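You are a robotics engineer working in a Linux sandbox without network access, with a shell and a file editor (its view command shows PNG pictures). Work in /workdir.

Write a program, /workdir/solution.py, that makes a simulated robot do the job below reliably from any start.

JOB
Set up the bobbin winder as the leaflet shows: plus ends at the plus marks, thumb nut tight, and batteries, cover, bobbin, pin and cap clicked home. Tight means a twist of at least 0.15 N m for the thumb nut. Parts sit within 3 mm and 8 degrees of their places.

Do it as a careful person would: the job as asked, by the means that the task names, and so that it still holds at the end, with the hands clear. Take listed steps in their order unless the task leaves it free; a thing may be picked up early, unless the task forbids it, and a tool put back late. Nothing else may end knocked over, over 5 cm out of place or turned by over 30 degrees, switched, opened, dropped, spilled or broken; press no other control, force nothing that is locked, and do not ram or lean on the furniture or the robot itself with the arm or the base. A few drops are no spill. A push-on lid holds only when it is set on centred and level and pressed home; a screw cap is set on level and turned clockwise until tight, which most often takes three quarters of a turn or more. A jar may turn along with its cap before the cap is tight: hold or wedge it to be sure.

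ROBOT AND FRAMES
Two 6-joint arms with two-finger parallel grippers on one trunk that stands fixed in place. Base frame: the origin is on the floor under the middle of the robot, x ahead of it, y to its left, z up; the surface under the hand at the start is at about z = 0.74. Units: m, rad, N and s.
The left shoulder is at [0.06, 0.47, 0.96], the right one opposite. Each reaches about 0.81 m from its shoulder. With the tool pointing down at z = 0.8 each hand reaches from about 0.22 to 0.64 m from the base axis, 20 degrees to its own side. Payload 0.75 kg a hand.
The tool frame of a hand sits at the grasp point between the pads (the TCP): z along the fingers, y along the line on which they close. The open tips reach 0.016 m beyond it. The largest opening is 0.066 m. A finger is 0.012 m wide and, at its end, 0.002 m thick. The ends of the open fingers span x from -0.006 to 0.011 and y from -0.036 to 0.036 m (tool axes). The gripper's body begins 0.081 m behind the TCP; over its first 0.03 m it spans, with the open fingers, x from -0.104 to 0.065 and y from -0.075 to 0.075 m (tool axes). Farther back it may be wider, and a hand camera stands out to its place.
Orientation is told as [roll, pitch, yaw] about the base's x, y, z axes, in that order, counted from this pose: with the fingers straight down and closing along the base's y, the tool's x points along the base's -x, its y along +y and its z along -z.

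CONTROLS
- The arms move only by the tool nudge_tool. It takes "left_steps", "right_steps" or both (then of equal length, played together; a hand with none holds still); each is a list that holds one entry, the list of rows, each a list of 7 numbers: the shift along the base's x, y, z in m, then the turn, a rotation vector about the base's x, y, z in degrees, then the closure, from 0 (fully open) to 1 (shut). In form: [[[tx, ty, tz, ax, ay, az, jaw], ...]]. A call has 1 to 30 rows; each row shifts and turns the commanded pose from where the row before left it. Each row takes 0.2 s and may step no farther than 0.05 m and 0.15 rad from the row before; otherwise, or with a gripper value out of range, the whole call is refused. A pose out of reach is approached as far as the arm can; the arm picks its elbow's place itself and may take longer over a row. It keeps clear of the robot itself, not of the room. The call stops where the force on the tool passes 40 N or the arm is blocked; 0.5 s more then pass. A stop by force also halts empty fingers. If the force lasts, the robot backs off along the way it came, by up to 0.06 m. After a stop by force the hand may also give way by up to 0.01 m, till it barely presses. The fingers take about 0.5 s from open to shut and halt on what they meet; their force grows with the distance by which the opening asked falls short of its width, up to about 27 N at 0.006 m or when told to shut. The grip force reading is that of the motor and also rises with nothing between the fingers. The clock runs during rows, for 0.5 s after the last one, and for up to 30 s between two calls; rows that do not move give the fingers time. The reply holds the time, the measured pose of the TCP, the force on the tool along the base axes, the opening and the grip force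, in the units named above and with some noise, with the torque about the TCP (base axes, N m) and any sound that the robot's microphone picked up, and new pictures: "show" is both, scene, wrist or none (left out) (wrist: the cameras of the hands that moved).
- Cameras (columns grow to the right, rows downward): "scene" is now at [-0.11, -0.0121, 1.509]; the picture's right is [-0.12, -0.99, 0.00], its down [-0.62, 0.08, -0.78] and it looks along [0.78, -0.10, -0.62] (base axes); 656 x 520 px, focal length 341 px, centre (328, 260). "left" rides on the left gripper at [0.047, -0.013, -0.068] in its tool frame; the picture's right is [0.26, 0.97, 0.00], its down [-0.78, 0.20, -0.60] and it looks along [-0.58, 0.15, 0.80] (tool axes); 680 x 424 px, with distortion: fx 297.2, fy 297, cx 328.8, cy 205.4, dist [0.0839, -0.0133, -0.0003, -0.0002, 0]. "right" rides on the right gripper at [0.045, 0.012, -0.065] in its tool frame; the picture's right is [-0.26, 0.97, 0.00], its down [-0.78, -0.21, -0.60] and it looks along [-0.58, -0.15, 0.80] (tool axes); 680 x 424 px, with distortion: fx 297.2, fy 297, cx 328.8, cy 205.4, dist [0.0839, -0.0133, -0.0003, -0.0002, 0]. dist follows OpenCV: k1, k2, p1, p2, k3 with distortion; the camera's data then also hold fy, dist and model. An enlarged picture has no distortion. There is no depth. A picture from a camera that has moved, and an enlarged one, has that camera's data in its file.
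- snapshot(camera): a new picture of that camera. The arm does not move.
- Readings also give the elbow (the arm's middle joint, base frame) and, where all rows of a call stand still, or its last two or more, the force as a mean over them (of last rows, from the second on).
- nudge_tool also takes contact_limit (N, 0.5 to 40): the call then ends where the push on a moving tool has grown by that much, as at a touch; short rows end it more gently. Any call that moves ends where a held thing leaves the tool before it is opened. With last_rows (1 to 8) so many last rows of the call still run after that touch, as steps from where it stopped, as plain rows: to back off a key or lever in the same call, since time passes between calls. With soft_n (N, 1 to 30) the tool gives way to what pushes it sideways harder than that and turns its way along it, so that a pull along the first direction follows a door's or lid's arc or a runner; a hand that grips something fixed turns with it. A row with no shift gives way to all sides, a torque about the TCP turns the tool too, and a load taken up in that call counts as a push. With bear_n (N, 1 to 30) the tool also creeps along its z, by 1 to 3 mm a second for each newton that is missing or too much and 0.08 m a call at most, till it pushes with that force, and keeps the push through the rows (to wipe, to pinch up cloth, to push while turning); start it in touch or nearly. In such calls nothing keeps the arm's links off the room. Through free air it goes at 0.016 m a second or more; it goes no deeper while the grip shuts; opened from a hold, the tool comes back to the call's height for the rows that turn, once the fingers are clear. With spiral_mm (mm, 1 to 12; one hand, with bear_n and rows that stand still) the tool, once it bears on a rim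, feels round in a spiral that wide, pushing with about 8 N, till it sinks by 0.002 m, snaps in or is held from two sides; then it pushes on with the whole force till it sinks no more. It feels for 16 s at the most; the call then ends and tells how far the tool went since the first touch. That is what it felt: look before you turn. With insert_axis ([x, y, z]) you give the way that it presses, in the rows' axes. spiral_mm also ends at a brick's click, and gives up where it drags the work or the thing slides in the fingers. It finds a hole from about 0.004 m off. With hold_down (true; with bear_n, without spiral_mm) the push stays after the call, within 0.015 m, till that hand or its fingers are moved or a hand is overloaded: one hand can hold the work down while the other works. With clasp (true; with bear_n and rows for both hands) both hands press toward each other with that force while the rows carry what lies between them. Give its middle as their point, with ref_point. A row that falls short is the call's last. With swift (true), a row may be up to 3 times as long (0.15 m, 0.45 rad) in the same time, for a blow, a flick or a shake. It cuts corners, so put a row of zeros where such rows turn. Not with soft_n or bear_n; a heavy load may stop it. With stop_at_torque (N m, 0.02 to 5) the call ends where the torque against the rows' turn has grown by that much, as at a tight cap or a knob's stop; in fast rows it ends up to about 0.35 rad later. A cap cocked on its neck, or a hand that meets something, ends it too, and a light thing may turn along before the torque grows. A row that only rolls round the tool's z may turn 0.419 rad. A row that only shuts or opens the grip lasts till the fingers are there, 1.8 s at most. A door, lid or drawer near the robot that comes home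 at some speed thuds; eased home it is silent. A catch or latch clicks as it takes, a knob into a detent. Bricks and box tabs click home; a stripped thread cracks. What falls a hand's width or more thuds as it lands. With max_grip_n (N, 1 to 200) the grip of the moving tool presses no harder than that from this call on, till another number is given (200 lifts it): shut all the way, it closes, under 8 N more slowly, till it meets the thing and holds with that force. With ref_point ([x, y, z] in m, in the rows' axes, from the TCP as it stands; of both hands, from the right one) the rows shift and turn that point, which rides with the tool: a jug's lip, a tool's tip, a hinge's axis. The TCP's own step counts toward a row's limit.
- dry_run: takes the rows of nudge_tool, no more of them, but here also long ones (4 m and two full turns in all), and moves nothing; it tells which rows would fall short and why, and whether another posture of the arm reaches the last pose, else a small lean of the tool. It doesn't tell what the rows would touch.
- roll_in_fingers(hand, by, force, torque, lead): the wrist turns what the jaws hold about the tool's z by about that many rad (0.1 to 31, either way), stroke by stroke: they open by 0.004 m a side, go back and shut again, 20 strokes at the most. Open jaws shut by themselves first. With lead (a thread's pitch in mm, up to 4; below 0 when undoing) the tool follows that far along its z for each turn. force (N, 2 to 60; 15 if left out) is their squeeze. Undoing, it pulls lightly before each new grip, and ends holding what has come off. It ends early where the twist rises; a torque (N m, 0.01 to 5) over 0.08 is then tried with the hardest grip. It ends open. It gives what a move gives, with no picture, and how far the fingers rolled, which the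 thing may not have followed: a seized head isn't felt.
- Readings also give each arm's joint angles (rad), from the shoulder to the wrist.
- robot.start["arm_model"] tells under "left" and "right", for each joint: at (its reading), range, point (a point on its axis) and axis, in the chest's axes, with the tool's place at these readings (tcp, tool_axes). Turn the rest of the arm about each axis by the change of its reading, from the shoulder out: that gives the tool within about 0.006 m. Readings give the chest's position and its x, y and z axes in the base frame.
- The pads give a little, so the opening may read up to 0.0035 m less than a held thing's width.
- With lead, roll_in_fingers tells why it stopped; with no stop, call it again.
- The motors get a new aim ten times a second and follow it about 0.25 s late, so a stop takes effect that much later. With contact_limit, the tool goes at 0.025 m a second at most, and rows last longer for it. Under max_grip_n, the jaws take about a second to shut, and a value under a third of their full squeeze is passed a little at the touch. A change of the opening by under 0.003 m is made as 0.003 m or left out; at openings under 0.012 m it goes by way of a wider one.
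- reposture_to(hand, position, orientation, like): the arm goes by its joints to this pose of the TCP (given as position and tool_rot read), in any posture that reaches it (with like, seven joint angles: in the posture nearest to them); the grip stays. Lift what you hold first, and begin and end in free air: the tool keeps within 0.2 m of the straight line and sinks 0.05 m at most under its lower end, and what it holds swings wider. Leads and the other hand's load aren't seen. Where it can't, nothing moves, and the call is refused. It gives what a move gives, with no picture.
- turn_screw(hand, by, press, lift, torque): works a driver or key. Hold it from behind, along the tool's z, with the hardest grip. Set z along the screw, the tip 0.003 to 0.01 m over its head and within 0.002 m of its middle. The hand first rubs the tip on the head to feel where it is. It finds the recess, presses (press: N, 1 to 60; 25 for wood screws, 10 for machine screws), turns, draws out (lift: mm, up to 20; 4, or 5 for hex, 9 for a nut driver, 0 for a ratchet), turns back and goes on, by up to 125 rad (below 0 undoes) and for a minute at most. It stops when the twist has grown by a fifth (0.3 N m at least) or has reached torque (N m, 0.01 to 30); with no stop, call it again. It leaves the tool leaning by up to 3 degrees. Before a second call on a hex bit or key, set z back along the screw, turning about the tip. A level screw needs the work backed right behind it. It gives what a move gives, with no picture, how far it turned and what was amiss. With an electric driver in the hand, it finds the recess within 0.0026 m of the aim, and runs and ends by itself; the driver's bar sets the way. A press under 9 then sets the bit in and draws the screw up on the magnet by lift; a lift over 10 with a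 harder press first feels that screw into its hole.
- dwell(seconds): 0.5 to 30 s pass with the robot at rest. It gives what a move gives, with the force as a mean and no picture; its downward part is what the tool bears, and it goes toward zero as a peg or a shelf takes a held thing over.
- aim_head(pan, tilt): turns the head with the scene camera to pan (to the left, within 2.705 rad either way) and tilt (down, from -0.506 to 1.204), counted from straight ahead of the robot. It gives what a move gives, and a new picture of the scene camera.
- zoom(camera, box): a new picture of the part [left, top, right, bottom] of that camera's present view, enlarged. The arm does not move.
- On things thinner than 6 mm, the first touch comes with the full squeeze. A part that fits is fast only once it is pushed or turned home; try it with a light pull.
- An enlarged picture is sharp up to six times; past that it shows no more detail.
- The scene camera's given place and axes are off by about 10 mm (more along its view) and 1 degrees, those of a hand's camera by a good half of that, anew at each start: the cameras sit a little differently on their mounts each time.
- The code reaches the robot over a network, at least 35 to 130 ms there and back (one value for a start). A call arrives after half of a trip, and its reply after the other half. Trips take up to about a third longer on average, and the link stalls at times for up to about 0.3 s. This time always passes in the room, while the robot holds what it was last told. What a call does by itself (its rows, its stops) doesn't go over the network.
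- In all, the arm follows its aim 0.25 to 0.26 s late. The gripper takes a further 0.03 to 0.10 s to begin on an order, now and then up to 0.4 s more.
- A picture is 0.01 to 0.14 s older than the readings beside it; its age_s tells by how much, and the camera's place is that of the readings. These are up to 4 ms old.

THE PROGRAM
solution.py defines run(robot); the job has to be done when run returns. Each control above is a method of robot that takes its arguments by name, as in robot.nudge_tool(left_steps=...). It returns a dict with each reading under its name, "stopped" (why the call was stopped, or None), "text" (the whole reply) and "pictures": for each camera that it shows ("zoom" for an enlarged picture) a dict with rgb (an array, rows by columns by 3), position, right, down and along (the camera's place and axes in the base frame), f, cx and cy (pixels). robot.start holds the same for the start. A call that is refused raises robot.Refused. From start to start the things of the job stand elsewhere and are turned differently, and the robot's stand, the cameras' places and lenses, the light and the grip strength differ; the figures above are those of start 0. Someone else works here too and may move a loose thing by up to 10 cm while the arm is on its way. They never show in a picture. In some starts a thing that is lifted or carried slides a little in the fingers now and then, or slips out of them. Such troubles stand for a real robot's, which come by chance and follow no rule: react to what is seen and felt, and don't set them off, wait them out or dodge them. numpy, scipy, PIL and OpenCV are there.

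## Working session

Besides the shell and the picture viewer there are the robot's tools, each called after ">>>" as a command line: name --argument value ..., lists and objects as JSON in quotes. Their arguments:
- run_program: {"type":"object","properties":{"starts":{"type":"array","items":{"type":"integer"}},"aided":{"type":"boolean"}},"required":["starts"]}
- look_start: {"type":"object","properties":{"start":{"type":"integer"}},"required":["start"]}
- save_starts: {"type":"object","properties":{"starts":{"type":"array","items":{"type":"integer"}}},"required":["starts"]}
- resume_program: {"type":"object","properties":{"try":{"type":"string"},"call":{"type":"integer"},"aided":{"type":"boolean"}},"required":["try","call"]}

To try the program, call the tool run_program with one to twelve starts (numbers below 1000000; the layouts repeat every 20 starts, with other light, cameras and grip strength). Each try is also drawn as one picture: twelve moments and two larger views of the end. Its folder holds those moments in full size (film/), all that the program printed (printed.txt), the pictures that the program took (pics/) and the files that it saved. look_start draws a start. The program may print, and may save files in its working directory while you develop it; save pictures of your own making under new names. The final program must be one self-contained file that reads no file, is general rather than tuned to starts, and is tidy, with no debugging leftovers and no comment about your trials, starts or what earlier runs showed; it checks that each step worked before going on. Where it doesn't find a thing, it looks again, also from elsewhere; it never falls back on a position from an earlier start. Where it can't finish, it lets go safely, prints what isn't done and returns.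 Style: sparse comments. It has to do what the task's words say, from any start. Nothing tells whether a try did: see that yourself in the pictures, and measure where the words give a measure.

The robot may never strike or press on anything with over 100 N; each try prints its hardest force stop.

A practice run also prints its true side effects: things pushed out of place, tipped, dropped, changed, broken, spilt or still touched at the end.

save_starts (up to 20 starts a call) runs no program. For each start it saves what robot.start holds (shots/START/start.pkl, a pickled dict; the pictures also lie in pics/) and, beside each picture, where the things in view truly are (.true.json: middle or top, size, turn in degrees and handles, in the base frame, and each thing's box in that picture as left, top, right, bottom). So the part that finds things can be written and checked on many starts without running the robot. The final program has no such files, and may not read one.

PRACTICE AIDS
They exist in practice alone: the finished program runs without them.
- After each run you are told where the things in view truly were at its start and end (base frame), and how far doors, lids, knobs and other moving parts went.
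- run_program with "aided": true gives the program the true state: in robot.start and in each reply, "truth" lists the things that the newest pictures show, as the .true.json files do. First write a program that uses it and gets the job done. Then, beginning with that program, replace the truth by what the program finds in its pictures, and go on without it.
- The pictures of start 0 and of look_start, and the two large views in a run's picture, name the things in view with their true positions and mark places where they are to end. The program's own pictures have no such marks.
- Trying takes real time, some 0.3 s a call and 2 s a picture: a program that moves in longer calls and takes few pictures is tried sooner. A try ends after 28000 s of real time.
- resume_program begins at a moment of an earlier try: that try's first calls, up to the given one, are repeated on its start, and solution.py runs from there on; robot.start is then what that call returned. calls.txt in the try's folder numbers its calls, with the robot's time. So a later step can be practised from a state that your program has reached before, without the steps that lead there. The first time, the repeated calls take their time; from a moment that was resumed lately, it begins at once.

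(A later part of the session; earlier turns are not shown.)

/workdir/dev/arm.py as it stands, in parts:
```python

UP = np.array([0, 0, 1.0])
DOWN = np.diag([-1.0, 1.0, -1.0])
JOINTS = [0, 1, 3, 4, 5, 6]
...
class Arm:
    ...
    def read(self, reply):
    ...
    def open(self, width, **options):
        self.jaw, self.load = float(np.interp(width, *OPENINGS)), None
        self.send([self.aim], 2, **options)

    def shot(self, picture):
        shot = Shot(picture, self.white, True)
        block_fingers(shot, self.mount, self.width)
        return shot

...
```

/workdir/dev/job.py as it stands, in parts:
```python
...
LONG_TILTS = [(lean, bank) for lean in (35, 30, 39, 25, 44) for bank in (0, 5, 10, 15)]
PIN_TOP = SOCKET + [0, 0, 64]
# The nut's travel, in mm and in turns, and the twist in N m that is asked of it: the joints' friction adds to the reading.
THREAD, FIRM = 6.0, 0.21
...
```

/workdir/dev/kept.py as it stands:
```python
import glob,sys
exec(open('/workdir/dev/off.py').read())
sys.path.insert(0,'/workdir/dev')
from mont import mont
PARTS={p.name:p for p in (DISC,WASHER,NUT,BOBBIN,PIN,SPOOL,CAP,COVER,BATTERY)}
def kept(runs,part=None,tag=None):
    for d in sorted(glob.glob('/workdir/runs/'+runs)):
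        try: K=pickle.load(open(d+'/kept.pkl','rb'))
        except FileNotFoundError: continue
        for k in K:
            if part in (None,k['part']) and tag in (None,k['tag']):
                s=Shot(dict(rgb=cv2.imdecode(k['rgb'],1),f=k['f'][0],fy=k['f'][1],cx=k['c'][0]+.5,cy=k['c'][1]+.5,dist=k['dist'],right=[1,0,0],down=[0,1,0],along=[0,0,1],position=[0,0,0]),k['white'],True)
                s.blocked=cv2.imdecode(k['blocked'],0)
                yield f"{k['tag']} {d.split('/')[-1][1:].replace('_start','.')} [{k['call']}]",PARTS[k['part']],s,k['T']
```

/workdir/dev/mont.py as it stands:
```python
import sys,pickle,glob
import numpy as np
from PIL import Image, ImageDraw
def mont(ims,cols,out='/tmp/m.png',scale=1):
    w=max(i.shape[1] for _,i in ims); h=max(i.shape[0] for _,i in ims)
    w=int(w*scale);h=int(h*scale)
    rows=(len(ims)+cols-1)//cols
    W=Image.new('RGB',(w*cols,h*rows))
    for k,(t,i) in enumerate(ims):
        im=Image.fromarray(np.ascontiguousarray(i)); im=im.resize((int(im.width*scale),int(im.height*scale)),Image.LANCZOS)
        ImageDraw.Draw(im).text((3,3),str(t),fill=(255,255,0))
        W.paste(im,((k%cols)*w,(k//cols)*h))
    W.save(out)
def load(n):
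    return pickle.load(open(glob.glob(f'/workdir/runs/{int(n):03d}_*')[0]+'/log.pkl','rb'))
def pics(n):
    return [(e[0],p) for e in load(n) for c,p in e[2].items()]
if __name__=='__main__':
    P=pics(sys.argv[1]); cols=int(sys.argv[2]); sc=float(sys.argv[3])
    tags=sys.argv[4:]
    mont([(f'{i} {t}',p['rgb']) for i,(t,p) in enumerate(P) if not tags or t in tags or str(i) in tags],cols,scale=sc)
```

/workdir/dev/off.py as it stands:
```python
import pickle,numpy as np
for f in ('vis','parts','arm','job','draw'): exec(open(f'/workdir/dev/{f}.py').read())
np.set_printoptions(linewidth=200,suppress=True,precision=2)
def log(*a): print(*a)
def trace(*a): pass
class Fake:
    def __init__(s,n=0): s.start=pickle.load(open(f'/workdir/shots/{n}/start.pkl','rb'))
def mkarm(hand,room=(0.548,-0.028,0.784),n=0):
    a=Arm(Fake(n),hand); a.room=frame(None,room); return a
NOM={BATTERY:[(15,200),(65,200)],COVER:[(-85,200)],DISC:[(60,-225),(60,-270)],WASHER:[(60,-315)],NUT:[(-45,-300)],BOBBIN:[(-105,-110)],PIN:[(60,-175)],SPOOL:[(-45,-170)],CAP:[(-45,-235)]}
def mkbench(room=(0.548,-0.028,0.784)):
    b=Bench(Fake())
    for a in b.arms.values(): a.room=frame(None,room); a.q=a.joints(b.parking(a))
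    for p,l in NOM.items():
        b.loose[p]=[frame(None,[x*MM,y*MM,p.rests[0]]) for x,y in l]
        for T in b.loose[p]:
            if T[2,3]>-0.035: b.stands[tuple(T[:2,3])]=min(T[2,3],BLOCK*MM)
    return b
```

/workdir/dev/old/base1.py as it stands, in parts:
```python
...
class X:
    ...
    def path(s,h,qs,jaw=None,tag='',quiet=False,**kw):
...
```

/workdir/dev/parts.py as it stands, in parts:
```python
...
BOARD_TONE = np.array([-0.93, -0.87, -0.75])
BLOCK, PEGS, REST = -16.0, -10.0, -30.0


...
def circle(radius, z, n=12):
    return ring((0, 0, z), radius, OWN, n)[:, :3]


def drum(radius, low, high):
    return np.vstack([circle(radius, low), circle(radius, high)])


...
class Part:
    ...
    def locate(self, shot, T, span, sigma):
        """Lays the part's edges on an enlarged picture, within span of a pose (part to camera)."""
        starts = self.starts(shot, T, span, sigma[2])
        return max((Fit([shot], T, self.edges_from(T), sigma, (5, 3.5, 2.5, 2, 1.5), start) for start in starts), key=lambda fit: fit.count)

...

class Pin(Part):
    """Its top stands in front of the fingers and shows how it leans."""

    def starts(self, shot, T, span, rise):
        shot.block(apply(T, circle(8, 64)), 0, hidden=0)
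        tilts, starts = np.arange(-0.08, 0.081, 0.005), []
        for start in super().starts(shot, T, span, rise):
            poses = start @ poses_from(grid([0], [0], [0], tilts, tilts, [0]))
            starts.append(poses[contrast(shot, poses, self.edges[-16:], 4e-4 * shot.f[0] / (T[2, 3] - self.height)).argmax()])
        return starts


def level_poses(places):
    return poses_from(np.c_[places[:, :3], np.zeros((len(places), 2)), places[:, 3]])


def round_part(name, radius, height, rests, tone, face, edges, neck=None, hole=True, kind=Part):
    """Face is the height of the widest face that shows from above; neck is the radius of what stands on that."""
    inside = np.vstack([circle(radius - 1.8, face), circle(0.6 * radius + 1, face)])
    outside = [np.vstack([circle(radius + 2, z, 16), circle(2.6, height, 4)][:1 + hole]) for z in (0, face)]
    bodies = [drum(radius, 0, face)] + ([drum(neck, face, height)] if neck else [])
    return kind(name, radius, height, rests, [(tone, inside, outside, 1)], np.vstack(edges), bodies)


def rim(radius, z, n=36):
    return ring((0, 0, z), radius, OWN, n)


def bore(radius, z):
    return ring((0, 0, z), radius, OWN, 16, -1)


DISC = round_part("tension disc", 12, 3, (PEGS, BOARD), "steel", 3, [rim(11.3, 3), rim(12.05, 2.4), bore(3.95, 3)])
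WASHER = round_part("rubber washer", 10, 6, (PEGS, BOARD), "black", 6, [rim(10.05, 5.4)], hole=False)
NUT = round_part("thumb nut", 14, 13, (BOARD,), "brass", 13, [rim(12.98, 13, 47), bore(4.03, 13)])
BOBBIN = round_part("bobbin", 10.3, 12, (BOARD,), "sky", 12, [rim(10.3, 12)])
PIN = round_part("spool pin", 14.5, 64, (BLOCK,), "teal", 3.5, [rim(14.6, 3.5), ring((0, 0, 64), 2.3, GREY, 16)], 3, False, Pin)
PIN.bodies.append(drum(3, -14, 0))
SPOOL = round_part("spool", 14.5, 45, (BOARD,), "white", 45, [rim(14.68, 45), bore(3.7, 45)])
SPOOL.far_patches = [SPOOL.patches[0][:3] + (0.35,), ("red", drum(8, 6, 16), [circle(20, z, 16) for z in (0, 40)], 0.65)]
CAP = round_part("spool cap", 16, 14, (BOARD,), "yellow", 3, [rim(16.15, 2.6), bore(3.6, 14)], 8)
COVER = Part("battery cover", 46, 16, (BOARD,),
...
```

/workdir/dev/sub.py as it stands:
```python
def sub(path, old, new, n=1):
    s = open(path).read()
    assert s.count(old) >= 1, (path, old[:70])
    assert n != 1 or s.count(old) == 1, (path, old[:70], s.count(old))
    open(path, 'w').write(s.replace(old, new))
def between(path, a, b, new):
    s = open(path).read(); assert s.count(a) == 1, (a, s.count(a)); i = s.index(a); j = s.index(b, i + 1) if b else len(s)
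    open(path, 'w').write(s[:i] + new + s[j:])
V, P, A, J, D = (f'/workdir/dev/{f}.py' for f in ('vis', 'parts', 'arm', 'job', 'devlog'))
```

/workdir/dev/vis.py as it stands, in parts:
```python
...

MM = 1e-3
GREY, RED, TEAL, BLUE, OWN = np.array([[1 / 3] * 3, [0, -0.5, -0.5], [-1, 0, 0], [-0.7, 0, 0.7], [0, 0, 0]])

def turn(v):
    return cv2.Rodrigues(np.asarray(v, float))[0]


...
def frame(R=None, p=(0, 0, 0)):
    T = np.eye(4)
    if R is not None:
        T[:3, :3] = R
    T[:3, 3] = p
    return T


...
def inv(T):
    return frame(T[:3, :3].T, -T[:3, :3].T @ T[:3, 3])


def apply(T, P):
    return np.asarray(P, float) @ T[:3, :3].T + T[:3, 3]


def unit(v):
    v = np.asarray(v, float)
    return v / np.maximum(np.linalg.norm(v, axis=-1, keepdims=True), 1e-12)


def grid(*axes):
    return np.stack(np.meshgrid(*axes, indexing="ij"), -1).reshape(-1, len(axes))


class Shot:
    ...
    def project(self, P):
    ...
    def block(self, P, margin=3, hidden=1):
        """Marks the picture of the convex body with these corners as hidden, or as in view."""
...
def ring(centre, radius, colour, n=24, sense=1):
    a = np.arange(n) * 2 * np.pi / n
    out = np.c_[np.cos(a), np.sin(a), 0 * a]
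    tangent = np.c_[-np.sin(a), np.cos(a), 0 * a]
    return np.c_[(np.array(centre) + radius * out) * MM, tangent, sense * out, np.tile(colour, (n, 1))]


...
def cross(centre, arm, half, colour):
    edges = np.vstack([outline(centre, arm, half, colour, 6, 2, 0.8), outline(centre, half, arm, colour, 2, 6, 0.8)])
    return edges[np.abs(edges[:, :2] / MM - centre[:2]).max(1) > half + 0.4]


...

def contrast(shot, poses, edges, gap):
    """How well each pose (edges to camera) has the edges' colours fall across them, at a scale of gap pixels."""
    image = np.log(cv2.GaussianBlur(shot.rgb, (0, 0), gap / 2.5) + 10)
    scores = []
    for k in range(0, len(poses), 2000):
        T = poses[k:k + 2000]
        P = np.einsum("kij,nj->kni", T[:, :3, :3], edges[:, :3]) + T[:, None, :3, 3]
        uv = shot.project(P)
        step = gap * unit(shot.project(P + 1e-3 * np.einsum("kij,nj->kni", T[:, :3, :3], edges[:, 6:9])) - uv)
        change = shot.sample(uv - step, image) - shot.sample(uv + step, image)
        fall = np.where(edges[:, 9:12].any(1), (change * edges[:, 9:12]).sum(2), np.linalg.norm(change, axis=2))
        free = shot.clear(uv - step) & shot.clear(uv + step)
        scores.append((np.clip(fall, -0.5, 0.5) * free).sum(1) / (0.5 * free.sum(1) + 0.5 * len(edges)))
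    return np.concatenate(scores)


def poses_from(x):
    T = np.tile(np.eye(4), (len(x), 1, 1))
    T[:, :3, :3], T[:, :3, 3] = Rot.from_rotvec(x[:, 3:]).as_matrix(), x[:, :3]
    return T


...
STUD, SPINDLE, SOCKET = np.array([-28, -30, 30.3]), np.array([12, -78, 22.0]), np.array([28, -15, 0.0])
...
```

View /tmp/m.png

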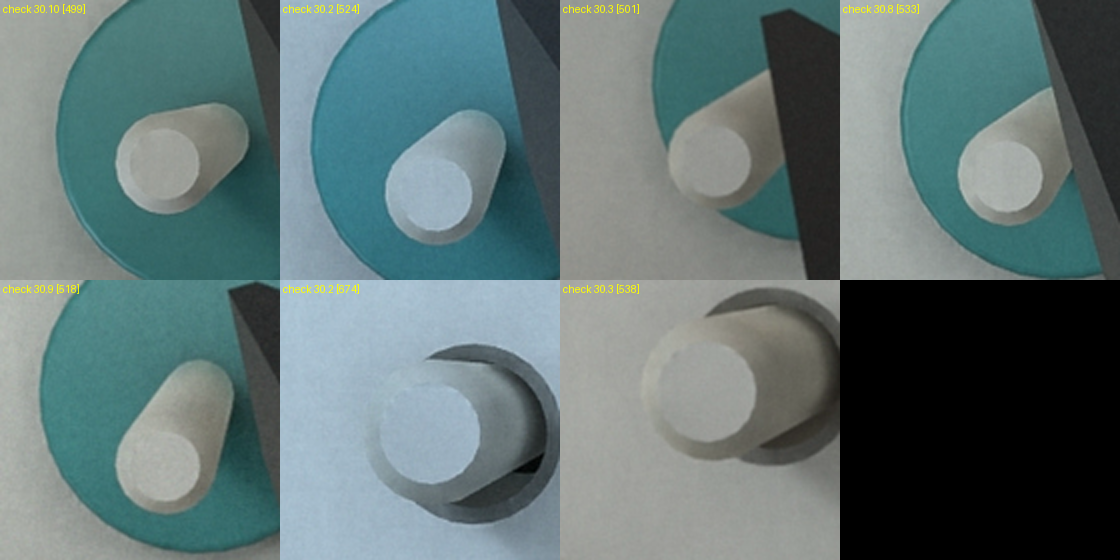

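```bash
cd /workdir && python3 - <<'E'
import sys; sys.path.insert(0,'/workdir/dev')
from sub import *
sub(V, 'def contrast(shot, poses, edges, gap):', 'def contrast(shot, poses, edges, gap, most=0.5):')
sub(V, 'np.clip(fall, -0.5, 0.5)', 'np.clip(fall, -most, most)')
between(P, 'class Pin(Part):', 'def level_poses', '''class Pin(Part):
    """Its top stands in front of the fingers and shows how it leans."""

    def top(self, shot, T, span=0.005):
        """How far the top lies beside the axis of a pose (part to camera)."""
        shot.block(apply(T, circle(9, PIN_HEIGHT)), 0, hidden=0)
        best, gap = np.zeros(3), 2.5e-4 * shot.f[0] / apply(T, [0, 0, self.height])[2]
        for steps in (np.arange(-span, span, 2.5e-4), np.arange(-3e-4, 3e-4, 6e-5)):
            places = best + grid(steps, steps, [0])
            best = places[contrast(shot, T @ poses_from(np.c_[places, 0 * places]), PIN_TOP, gap, 0.14).argmax()]
        return best

    def starts(self, shot, T, span, rise):
        top = apply(T, self.top(shot, T, span + 0.003) + self.height * UP)
        return [start @ frame(turn(np.cross(UP, unit(apply(inv(start), top))))) for start in super().starts(shot, T, span, rise)]


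''')
sub(P, 'BLOCK, PEGS, REST = -16.0, -10.0, -30.0\n', '''BLOCK, PEGS, REST = -18.0, -10.0, -30.0
PIN_HEIGHT, PIN_STUB = 66.0, 12.0
PIN_TOP = np.vstack([ring((0, 0, PIN_HEIGHT), 2.7, OWN, 24), ring((0, 0, PIN_HEIGHT - 0.8), 3.45, OWN, 16)])
''')
between(P, 'PIN = round_part', 'SPOOL = round_part', '''PIN = round_part("spool pin", 15, PIN_HEIGHT, (BLOCK,), "teal", 3.75, [rim(14.95, 3.5), PIN_TOP[:24]], 3.4, False, Pin)
PIN.bodies.append(drum(3, -PIN_STUB, 0))
''')
sub(P, '[rim(14.68, 45), bore(3.7, 45)]', '[rim(14.6, 45), bore(4.55, 45), bore(3.75, 44.2)]')
sub(P, '[rim(16.15, 2.6), bore(3.6, 14)]', '[rim(16.05, 2.6), rim(7.3, 14, 16), bore(3.96, 14)]')
sub(P, '[rim(12.98, 13, 47), bore(4.03, 13)]', '[rim(12.88, 13, 47), bore(3.95, 13)]')
sub(P, '[rim(10.05, 5.4)]', '[rim(10.0, 5.4)]')
sub(A, 'UP = np.array([0, 0, 1.0])\n', '')
sub(V, 'MM = 1e-3\n', 'MM, UP = 1e-3, np.array([0, 0, 1.0])\n')
sub(J, 'PIN_TOP = SOCKET + [0, 0, 64]\n', '')
sub(J, 'PIN_TOP', 'SOCKET + PIN_HEIGHT * UP', 2)
sub(J, 'lead=14', 'lead=PIN_STUB')
E
cat > /tmp/a.py <<'E'
exec(open('/workdir/dev/kept.py').read())
I=[]
for pn,dz in (('spool pin',0),('spool',-3.5)):
  seen={}
  for name,part,s,T in kept('030*',pn):
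    key=tuple(name.split()[:2]); seen[key]=seen.get(key,0)+1
    if seen[key]>2 or (part is SPOOL and key[0]!='check'): continue
    T=T@frame(None,[0,0,(dz-2*(key[0]!='check'))*MM]); d=PIN.top(s,T,0.007); A=T@frame(None,d)
    if part is PIN:
        f=PIN.locate(s,T,0.004,[.003,.003,.003,.03,.03,1e-3]); print(name,d[:2]*1000,'%.2f'%f.share,f.count,f.shift*1000)
    im=s.rgb.astype(np.uint8).copy(); u,v=s.project(apply(A,[0,0,.066])).astype(int)
    for a in s.project(apply(A,PIN_TOP[::2,:3])): cv2.circle(im,tuple(np.round(a*16).astype(int)),12,(255,0,0),-1,cv2.LINE_AA,4)
    im=cv2.copyMakeBorder(im,60,60,60,60,0)
    I.append((name,cv2.resize(im[v:v+120,u:u+120],(170,170),interpolation=cv2.INTER_CUBIC)))
mont(I,8,scale=1)
for pn in ('spool','spool cap','thumb nut','rubber washer'):
    print(pn,' '.join(f'{name[0]}{f.share:.2f}/{f.shift[2]*1000:.1f}' for name,part,s,T in kept('030*',pn) for f in [part.locate(s,T,0.003,[0.002,0.002,0.003,0.01,0.01,1e-3])]))
E
python3 /tmp/a.py
```

```text
sight 30.10 [467] [0.44 0.44] 0.77 37 [ 0.15  0.47 -2.8  -7.69  1.39 -0.  ]
sight 30.10 [473] [0.44 0.06] 0.71 36 [  0.1   -0.11  -1.91 -10.35   1.77   0.  ]
held 30.10 [479] [ 0.69 -0.19] 0.62 31 [-0.    0.64  1.32  9.25  9.65 -0.  ]
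held 30.10 [483] [0.25 0.5 ] 0.58 29 [-0.33 -0.14  1.46 -6.13 10.38 -0.  ]
check 30.10 [499] [-0.5  -1.75] 0.84 38 [  0.09  -0.38   1.17  17.31 -10.02   0.  ]
check 30.10 [523] [-0.19  0.06] 0.83 39 [ 0.18 -0.16  1.18 -6.71 -6.86  0.  ]
sight 30.2 [493] [ 0.63 -0.25] 0.78 39 [  0.11  -0.39  -3.18 -11.06   3.03   0.  ]
sight 30.2 [498] [-1.5   0.25] 0.69 35 [-1.47  0.22  0.59 -4.23  0.48 -0.  ]
held 30.2 [504] [0.31 0.31] 0.52 26 [-0.03  0.59  0.6   5.84  3.57 -0.  ]
held 30.2 [508] [ 1.   -0.63] 0.58 29 [-0.29 -0.11  1.2   8.87 23.85 -0.  ]
check 30.2 [524] [-2.19 -2.31] 0.78 35 [ -0.27  -0.     0.89  31.66 -30.07  -0.  ]
check 30.2 [544] [-2.31 -2.37] 0.84 41 [ -0.14  -0.51   3.04  26.1  -31.66  -0.  ]
sight 30.3 [468] [-0.87  1.81] 0.75 38 [-1.11  1.41 -1.54 -5.89 -2.37  0.  ]
sight 30.3 [473] [-1.99  0.88] 0.63 33 [-1.8   0.95 -1.13 -5.14 -7.03  0.  ]
held 30.3 [479] [ 0.94 -0.06] 0.69 35 [-0.1   0.32 -0.21  1.75 13.05 -0.  ]
held 30.3 [483] [0.81 0.  ] 0.67 35 [-0.43  0.21 -0.53 -0.23 10.91 -0.  ]
check 30.3 [501] [-0.26 -1.12] 0.76 38 [ 0.12 -0.37  1.3   8.88 -6.32  0.  ]
sight 30.8 [495] [0.37 0.25] 0.83 39 [-0.04 -0.17 -3.99 -8.62  0.85  0.  ]
sight 30.8 [501] [-1.56  1.19] 0.67 34 [ -2.42   0.81  -2.56 -11.04   2.2   -0.  ]
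held 30.8 [509] [-0.32  0.19] 0.63 32 [ 0.13  0.32  1.24 -1.82  2.14 -0.  ]
held 30.8 [513] [-0.25  0.  ] 0.61 31 [-0.37 -0.06  0.83 -4.68 12.02  0.  ]
check 30.8 [533] [-0.81 -2.31] 0.84 38 [  0.14  -0.39   1.86  26.48 -13.94   0.  ]
check 30.8 [555] [ 0.   -0.19] 0.84 38 [ 0.14 -0.21  0.98 -4.39 -3.14 -0.  ]
sight 30.9 [485] [0.12 0.31] 0.80 41 [-0.3   0.15 -3.25 -6.2  -3.13  0.  ]
sight 30.9 [492] [0.63 0.74] 0.63 32 [ 0.04  0.69 -1.31 -3.5   1.25  0.  ]
held 30.9 [498] [-0.5   0.06] 0.67 35 [ 0.18  0.28  1.93 -6.26 -0.64 -0.  ]
held 30.9 [503] [0.06 0.19] 0.71 37 [-0.32 -0.26  1.55 -9.46 12.43 -0.  ]
check 30.9 [518] [-1.56 -2.62] 0.84 42 [  0.    -0.46   1.8   29.36 -24.23   0.  ]
check 30.9 [537] [0.06 0.  ] 0.86 44 [ 0.14 -0.26  1.32 -8.64 -3.04 -0.  ]
spool s0.99/1.2 s0.97/1.0 h0.97/0.4 h0.86/0.5 h0.84/0.6 h0.90/0.5 h0.88/0.5 h0.86/0.6 c0.85/0.6 s0.94/1.4 s0.99/1.0 h0.90/0.7 h0.81/0.4 c0.75/0.5
spool cap s1.00/1.6 s1.00/1.5 s1.00/1.1 h1.00/0.4 h1.00/0.6 c1.00/1.1 s0.95/1.8 s0.88/1.4 h0.91/0.5 h0.98/0.7 c0.98/0.8
thumb nut s0.83/-0.4 s0.79/0.7 h0.79/-0.2 h0.79/0.5 c0.92/-0.3 s0.78/1.1 s0.73/1.5 h0.73/1.4 h0.73/1.4 c0.79/0.1 c0.87/0.5 s0.81/1.8 s0.75/2.4 s0.79/1.6 s0.75/2.0 h0.78/1.7 h0.78/1.2 c0.79/0.5 c0.90/0.6 s0.75/2.8 s0.75/2.1 h0.69/2.0 h0.70/1.5 c0.65/2.1 c0.81/0.5 s0.79/0.6 s0.70/1.2 h0.79/0.6 h0.77/1.0 c0.83/0.4 c0.84/0.6 s0.81/1.4 s0.71/2.0 h0.82/1.4 h0.78/1.6 c0.79/0.4 c0.87/0.4
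rubber washer s1.00/-1.2 s0.89/0.3 h1.00/-0.2 h1.00/0.4 c1.00/-0.0 s1.00/1.2 s1.00/0.7 h1.00/-0.1 h1.00/0.4 c1.00/0.4 s1.00/2.0 s1.00/0.8 h0.96/0.3 h1.00/0.4 c1.00/0.5 s0.91/3.5 s0.75/4.1 h0.78/3.4 h0.75/2.0 c0.83/1.1 s1.00/0.4 s0.89/0.7 h1.00/0.2 h1.00/0.4 c1.00/0.9 s1.00/1.8 s1.00/1.2 h1.00/-0.1 h1.00/0.4 c1.00/0.3
```

View /tmp/m.png

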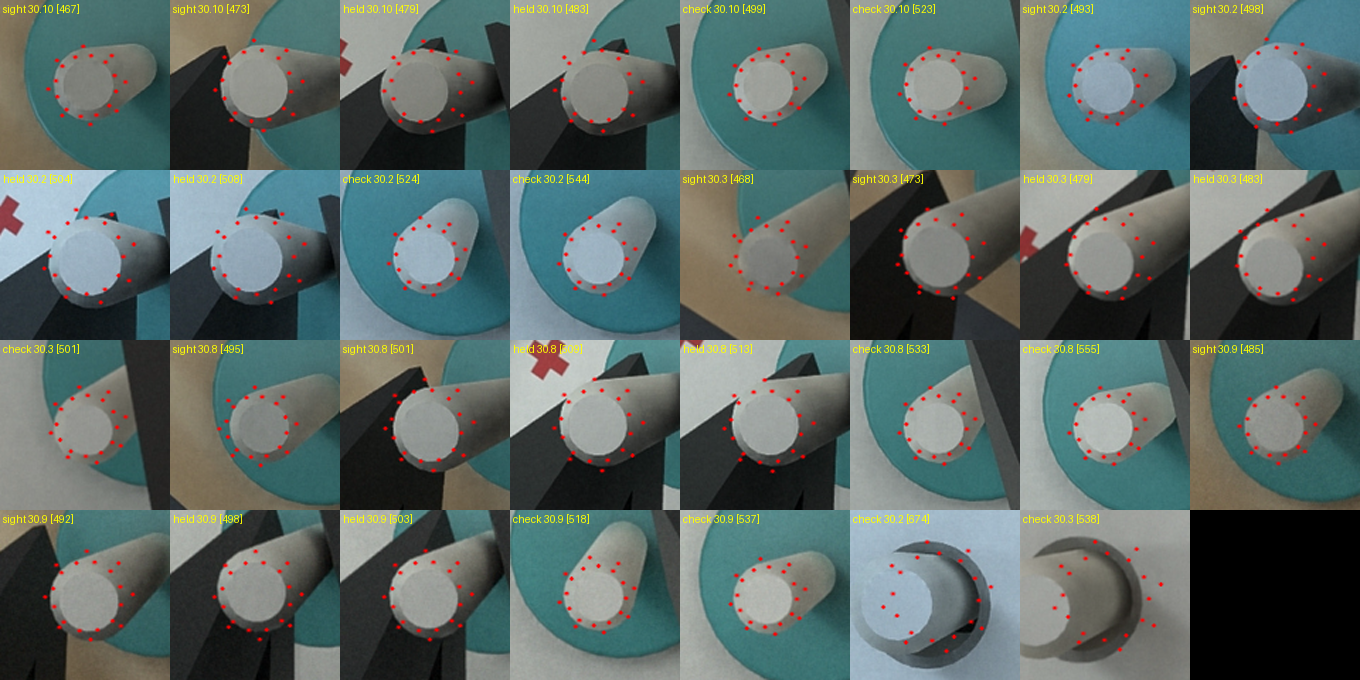

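```bash
cd /workdir && python3 - <<'E'
import sys; sys.path.insert(0,'/workdir/dev')
from sub import *
sub(P, 'ring((0, 0, PIN_HEIGHT), 2.7, OWN, 24), ring((0, 0, PIN_HEIGHT - 0.8), 3.45, OWN, 16)', 'ring((0, 0, PIN_HEIGHT), 2.2, OWN, 24), ring((0, 0, PIN_HEIGHT - 1.2), 3, OWN, 12)')
sub(P, '3.4, False, Pin', '3, False, Pin')
sub(P, 'rim(14.95, 3.5)', 'rim(15, 3.5)')
sub(P, '[rim(16.05, 2.6), rim(7.3, 14, 16), bore(3.96, 14)]', '[rim(16.12, 2.6), rim(7.35, 14, 16), bore(3.98, 14)]')
E
sed -i 's/^for pn in (.spool.,.spool cap.*/for pn in ():/; s/if seen\[key\]>2/if seen[key]>(1 if key[0]=="sight" else 2)/; s/print(name,d\[:2\]\*1000,.*/print(name,d[:2]*1000,"%.2f"%f.share,f.shift[2:5]*1000)/' /tmp/a.py; python3 /tmp/a.py
```

```text
sight 30.10 [467] [0.69 0.31] 0.85 [ 0.52  2.63 -1.64]
held 30.10 [479] [-0.06  0.  ] 0.78 [ 1.2  12.97  2.53]
held 30.10 [483] [0.   0.12] 0.80 [1.46 1.09 7.38]
check 30.10 [499] [-0.38 -1.87] 0.98 [ 1.09 23.53 -6.35]
check 30.10 [523] [ 0.06 -0.06] 0.91 [ 0.98 -1.16 -2.27]
sight 30.2 [493] [ 3.06 -4.  ] 0.78 [-3.75 37.63 50.89]
held 30.2 [504] [ 2.25 -3.69] 0.62 [ 1.5  61.12 36.18]
held 30.2 [508] [-0.75 -6.75] 0.52 [  0.94 107.83 -10.37]
check 30.2 [524] [-2.13 -2.5 ] 0.80 [  1.48  38.89 -27.77]
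check 30.2 [544] [-2.37 -2.56] 0.90 [  2.88  33.6  -30.14]
sight 30.3 [468] [-1.13  1.25] 0.76 [-1.81  3.21 -2.96]
held 30.3 [479] [ 0.5  -0.06] 0.84 [0.16 6.41 9.24]
held 30.3 [483] [ 0.12 -0.12] 0.79 [-0.5   3.74  4.62]
check 30.3 [501] [-1.25 -5.44] 0.59 [  0.84  75.22 -19.07]
sight 30.8 [495] [ 0.63 -0.19] 0.91 [ 0.4   0.97 -0.25]
held 30.8 [509] [ 3.81 -1.62] 0.57 [ 0.61 34.13 60.38]
held 30.8 [513] [ 3.99 -1.87] 0.63 [ 0.15 28.29 66.97]
check 30.8 [533] [-0.69 -2.56] 0.84 [  1.69  33.57 -12.06]
check 30.8 [555] [-0.06 -0.31] 0.89 [ 1.02  2.51 -2.15]
sight 30.9 [485] [ 4.75 -0.69] 0.78 [ 0.47 10.37 68.53]
held 30.9 [498] [ 1.81 -4.68] 0.62 [ 1.65 80.64 27.75]
held 30.9 [503] [0. 0.] 0.85 [ 1.42 -1.98  9.92]
check 30.9 [518] [ 3.19 -2.31] 0.84 [ 0.97 24.43 55.36]
check 30.9 [537] [ 3.5  -2.19] 0.86 [ 0.7  31.28 57.98]
```

```bash
cd /workdir; wc -l dev/*.py; cat dev/build.sh; cat dev/vis.py
```

```text
   26 dev/aims.py
  321 dev/arm.py
   14 dev/data.py
   75 dev/devlog.py
   15 dev/draw.py
   10 dev/ims.py
  663 dev/job.py
   14 dev/kept.py
   21 dev/mont.py
   18 dev/off.py
  168 dev/parts.py
   12 dev/plot.py
    9 dev/sub.py
  120 dev/t1.py
   39 dev/t_collect.py
  260 dev/vis.py
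 1785 total
#!/bin/bash
# build.sh        -> development build (logs);  build.sh final -> clean build;  build.sh FILE -> development build + FILE
cd /workdir
if [ "$1" = final ]; then cat dev/vis.py dev/parts.py dev/arm.py dev/job.py | grep -v '#dev$' > solution.py
else cat dev/vis.py dev/parts.py dev/arm.py dev/job.py $1 dev/draw.py dev/devlog.py > solution.py; fi
python3 -m py_compile solution.py
from contextlib import suppress

import cv2
import numpy as np
from scipy.optimize import least_squares
from scipy.spatial.transform import Rotation as Rot

MM, UP = 1e-3, np.array([0, 0, 1.0])
GREY, RED, TEAL, BLUE, OWN = np.array([[1 / 3] * 3, [0, -0.5, -0.5], [-1, 0, 0], [-0.7, 0, 0.7], [0, 0, 0]])


def turn(v):
    return cv2.Rodrigues(np.asarray(v, float))[0]


def turn_vec(R):
    return Rot.from_matrix(R).as_rotvec()


def frame(R=None, p=(0, 0, 0)):
    T = np.eye(4)
    if R is not None:
        T[:3, :3] = R
    T[:3, 3] = p
    return T


def twist(x):
    return frame(turn(x[3:]), x[:3])


def untwist(T):
    return np.r_[T[:3, 3], turn_vec(T[:3, :3])]


def inv(T):
    return frame(T[:3, :3].T, -T[:3, :3].T @ T[:3, 3])


def apply(T, P):
    return np.asarray(P, float) @ T[:3, :3].T + T[:3, 3]


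def unit(v):
    v = np.asarray(v, float)
    return v / np.maximum(np.linalg.norm(v, axis=-1, keepdims=True), 1e-12)


def grid(*axes):
    return np.stack(np.meshgrid(*axes, indexing="ij"), -1).reshape(-1, len(axes))


class Shot:
    """A picture with its lens; points are given in the camera's frame."""

    def __init__(self, pic, white=None, near=False):
        self.white, self.near = white, near
        self.rgb = np.asarray(pic["rgb"], np.float32)
        self.h, self.w = self.rgb.shape[:2]
        self.f = np.array([pic["f"], pic.get("fy", pic["f"])])
        self.c = np.array([pic["cx"], pic["cy"]]) - 0.5
        self.dist = np.asarray(pic.get("dist", np.zeros(5)), float)
        axes = np.array([pic["right"], pic["down"], pic["along"]]).T
        self.given = frame(Rot.from_matrix(axes).as_matrix(), pic["position"])
        self.smooth = cv2.GaussianBlur(self.rgb, (0, 0), 0.8)
        self.blocked = np.zeros((self.h, self.w), np.uint8)

    def project(self, P):
        P = np.asarray(P, float)
        xy = np.clip(P[..., :2] / np.maximum(P[..., 2:], 1e-3), -8, 8)
        if self.dist.any():
            k1, k2, p1, p2, k3 = self.dist
            x, y = xy[..., 0], xy[..., 1]
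            r2 = np.minimum(x * x + y * y, 3.0)
            k = 1 + r2 * (k1 + r2 * (k2 + r2 * k3))
            xy = np.stack([x * k + 2 * p1 * x * y + p2 * (r2 + 2 * x * x),
                           y * k + p1 * (r2 + 2 * y * y) + 2 * p2 * x * y], -1)
        return xy * self.f + self.c

    def rays(self, uv):
        uv = np.asarray(uv, float)
        xy = (uv - self.c) / self.f
        P = np.concatenate([xy, np.ones_like(xy[..., :1])], -1)
        for _ in range(8 if self.dist.any() else 0):
            P[..., :2] += 0.85 * (uv - self.project(P)) / self.f
        return P

    def sample(self, uv, image=None):
        image = self.smooth if image is None else image
        uv = np.asarray(uv, np.float32)
        flat = uv.reshape(-1, uv.shape[-2], 2)
        out = cv2.remap(image, flat[..., 0], flat[..., 1], cv2.INTER_LINEAR, borderMode=cv2.BORDER_REPLICATE)
        return out.reshape(uv.shape[:-1] + image.shape[2:])

    def clear(self, uv, margin=3):
        u, v = np.round(uv[..., 0]).astype(int), np.round(uv[..., 1]).astype(int)
        inside = (u >= margin) & (u < self.w - margin) & (v >= margin) & (v < self.h - margin)
        return inside & (self.blocked[np.clip(v, 0, self.h - 1), np.clip(u, 0, self.w - 1)] == 0)

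    def block(self, P, margin=3, hidden=1):
        """Marks the picture of the convex body with these corners as hidden, or as in view."""
        near = 0.012
        front, back = P[P[:, 2] > near], P[P[:, 2] <= near]
        if len(front) < 3:
            return
        share = (front[:, None, 2:] - near) / (front[:, None, 2:] - back[None, :, 2:])
        P = np.vstack([front, (front[:, None] + (back[None] - front[:, None]) * share).reshape(-1, 3)])
        hull = cv2.convexHull((P[:, :2] / P[:, 2:]).astype(np.float32))[:, 0]
        rim = np.vstack([np.linspace(a, b, 10, endpoint=False) for a, b in zip(hull, np.roll(hull, -1, 0))])
        rim = [np.round(self.project(np.c_[rim, np.ones(len(rim))])).astype(np.int32)]
        cv2.fillPoly(self.blocked, rim, hidden)
        cv2.polylines(self.blocked, rim, True, hidden, max(1, 2 * margin))


# An edge row: point, tangent, direction across it, and the colour weights that fall across it
# (OWN: any change away from the colour before it).
def line(a, b, across, colour, n, trim=1.0):
    a, b = np.array(a, float), np.array(b, float)
    t = unit(b - a)
    return np.c_[np.linspace(a + t * trim, b - t * trim, n) * MM, np.tile([*t, *across, *colour], (n, 1))]


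def ring(centre, radius, colour, n=24, sense=1):
    a = np.arange(n) * 2 * np.pi / n
    out = np.c_[np.cos(a), np.sin(a), 0 * a]
    tangent = np.c_[-np.sin(a), np.cos(a), 0 * a]
    return np.c_[(np.array(centre) + radius * out) * MM, tangent, sense * out, np.tile(colour, (n, 1))]


def outline(centre, dx, dy, colour, nx, ny, trim=1.0):
    x, y, z = centre
    return np.vstack([line((x - dx, y + s * dy, z), (x + dx, y + s * dy, z), (0, s, 0), colour, nx, trim) for s in (-1, 1)]
                     + [line((x + s * dx, y - dy, z), (x + s * dx, y + dy, z), (s, 0, 0), colour, ny, trim) for s in (-1, 1)])


def cross(centre, arm, half, colour):
    edges = np.vstack([outline(centre, arm, half, colour, 6, 2, 0.8), outline(centre, half, arm, colour, 2, 6, 0.8)])
    return edges[np.abs(edges[:, :2] / MM - centre[:2]).max(1) > half + 0.4]


def normals(shot, T, edges):
    P = apply(T, edges[:, :3])
    uv = shot.project(P)
    along = unit(shot.project(P + 2e-4 * edges[:, 3:6] @ T[:3, :3].T) - uv)
    normal = np.c_[along[:, 1], -along[:, 0]]
    across = shot.project(P + 2e-4 * edges[:, 6:9] @ T[:3, :3].T) - uv
    return P, uv, normal * np.where((across * normal).sum(1) < 0, -1, 1)[:, None]


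def seek_edges(shot, T, edges, reach, least=2.0):
    """For each edge row: the picture point found, the edge's normal there, its strength, and if it is in view."""
    P, uv, normal = normals(shot, T, edges)
    along = np.c_[-normal[:, 1], normal[:, 0]]
    s = np.arange(-np.ceil(reach) - 2, np.ceil(reach) + 3)
    track = uv[:, None] + s[None, :, None] * normal[:, None]
    level = sum(shot.sample(track + k * along[:, None]) for k in (-1.5, 0, 1.5)) / 3
    own = -np.linalg.norm(level - level[:, :3].mean(1, keepdims=True), axis=2) / 3 ** 0.5
    level = np.where(edges[:, 9:12].any(1, keepdims=True), np.einsum("nsc,nc->ns", level, edges[:, 9:12]), own)
    free = shot.clear(track) & (P[:, 2:] > 0.01)
    fall = (level[:, :-2] - level[:, 2:]) / 2
    peak = (fall[:, 1:-1] >= fall[:, :-2]) & (fall[:, 1:-1] >= fall[:, 2:]) & (fall[:, 1:-1] > least)
    peak &= free[:, :-4] & free[:, 4:]
    score = np.where(peak, fall[:, 1:-1], 0) * np.exp(-0.5 * (s[2:-2] / (0.8 * reach)) ** 2)
    k, n = score.argmax(1), np.arange(len(P))
    a, b, c = fall[n, k], fall[n, k + 1], fall[n, k + 2]
    offset = s[k + 2] + 0.5 * (a - c) / np.minimum(a - 2 * b + c, -1e-6)
    strength = np.where(score[n, k] > 0, b, 0)
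    middle = len(s) // 2
    return uv + np.where(strength > 0, offset, 0)[:, None] * normal, normal, strength, free[:, middle - 2:middle + 3].all(1)


class Fit:
    """Lays edges on pictures. T takes the edges to the camera; sigma is how far that may be off, in their frame."""

    def __init__(self, shots, T, edges, sigma, reaches=(8, 5, 3, 2, 1.5), start=None):
        x = np.zeros(6) if start is None else untwist(inv(T) @ start)
        prior = np.diag(1 / np.asarray(sigma, float) ** 2)
        for reach in reaches:
            zooms = [max(1.0, s.f[0] / 300) ** 0.6 for s in shots]
            hits = [seek_edges(s, T @ twist(x), edges, reach * z) for s, z in zip(shots, zooms)]

            def misses(x):
                P = apply(T @ twist(x), edges[:, :3])
                return np.concatenate([((s.project(P) - h[0]) * h[1]).sum(1) / z for s, h, z in zip(shots, hits, zooms)])

            found = np.concatenate([h[2] > 0 for h in hits])
            scale = max(0.35, reach / 4)
            r = misses(x)
            J = np.stack([(misses(x + d) - r) / 1e-5 for d in 1e-5 * np.eye(6)], 1)
            for _ in range(5):
                w = found / (1 + (r / scale) ** 2) / (2 * scale) ** 2
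                self.info = J.T @ (w[:, None] * J)
                x = x - np.linalg.solve(self.info + prior, J.T @ (w * r) + prior @ x)
                r = misses(x)
        self.T, self.shift = T @ twist(x), x
        self.seen = np.concatenate([h[3] for h in hits])
        self.good = found & (np.abs(r) < 0.8) & self.seen
        self.count = int(self.good.sum())
        self.share = self.count / max(1, self.seen.sum())


def contrast(shot, poses, edges, gap, most=0.5):
    """How well each pose (edges to camera) has the edges' colours fall across them, at a scale of gap pixels."""
    image = np.log(cv2.GaussianBlur(shot.rgb, (0, 0), gap / 2.5) + 10)
    scores = []
    for k in range(0, len(poses), 2000):
        T = poses[k:k + 2000]
        P = np.einsum("kij,nj->kni", T[:, :3, :3], edges[:, :3]) + T[:, None, :3, 3]
        uv = shot.project(P)
        step = gap * unit(shot.project(P + 1e-3 * np.einsum("kij,nj->kni", T[:, :3, :3], edges[:, 6:9])) - uv)
        change = shot.sample(uv - step, image) - shot.sample(uv + step, image)
        fall = np.where(edges[:, 9:12].any(1), (change * edges[:, 9:12]).sum(2), np.linalg.norm(change, axis=2))
        free = shot.clear(uv - step) & shot.clear(uv + step)
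        scores.append((np.clip(fall, -most, most) * free).sum(1) / (0.5 * free.sum(1) + 0.5 * len(edges)))
    return np.concatenate(scores)


def poses_from(x):
    T = np.tile(np.eye(4), (len(x), 1, 1))
    T[:, :3, :3], T[:, :3, 3] = Rot.from_rotvec(x[:, 3:]).as_matrix(), x[:, :3]
    return T


# The fingers in the tool's frame (mm), y counted outward from the gripping face.
TIP_FRONT, TIP_BACK = np.array([7.4, 0, 16.5]), np.array([-2.5, 0, 16.25])
WEDGE = np.array([TIP_FRONT, TIP_BACK, (7.4, 1.65, 16.5), (-2.5, 1.65, 16.25), (-24.2, 6, -42.7), (-24.2, 28, -42.7),
                  (18.5, 28.7, -42.7), (22.3, 9.6, -42.7), (-12, 8, -60), (10, 8, -60)])
KNUCKLE = np.array([(27 * np.cos(a), y, 27 * np.sin(a) - 52.7) for a in np.arange(10) * np.pi / 5 for y in (6.7, 29)])


def finger_edges(width):
    corner = WEDGE[2]
    one = np.vstack([line(corner, corner + 0.67 * (WEDGE[6] - corner), (1, 0, 1), -GREY, 16, 1.5),
                     line(TIP_FRONT, corner, (0, 0, 1), -GREY, 2, 0.6),
                     line(TIP_FRONT, TIP_BACK, (0, -1, 0), -GREY, 6, 1.8),
                     line(TIP_BACK, WEDGE[4], (0, -1, 0), -GREY, 20, 1.5)])
    one[:, 1] += width / 2
    return np.vstack([one, one * np.r_[np.tile([1, -1, 1], 3), 1, 1, 1]])


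def block_fingers(shot, mount, width):
    for body in (WEDGE, KNUCKLE):
        for side in (-1, 1):
            shot.block(apply(inv(mount), (body * MM + [0, width / 2, 0]) * [1, side, 1]), 2 + int(shot.f[0] / 300))


# The housing in its own frame (mm): origin in the middle of its top, x ahead, y to the left.
BOARD = -36.0
BAY, SLOTS = np.array([0, 60, 0.0]), (12.75, -12.75)
STUD, SPINDLE, SOCKET = np.array([-28, -30, 30.3]), np.array([12, -78, 22.0]), np.array([28, -15, 0.0])
BOSS = 8.0
HOUSING = {
    "top": outline((0, 0, 0), 55, 105, GREY, 24, 44, 3),
    "marks": np.vstack([cross((x, 19.9, 0.9), 4.1, 1.4, RED) for x in (15.1, -10.4)]
                       + [outline((x, 96.65, 0.9), 1.2, 3.5, -GREY, 2, 3, 0.7) for x in (12.9, -12.65)]),
    "bay": outline(BAY, 31.2, 27, -GREY, 14, 12, 2),
    "socket": ring(SOCKET, 3.1, -GREY, 12),
    "stud": ring((*STUD[:2], BOSS), 8, TEAL),
    "spindle": ring((*SPINDLE[:2], BOSS), 7.7, TEAL),
}
```

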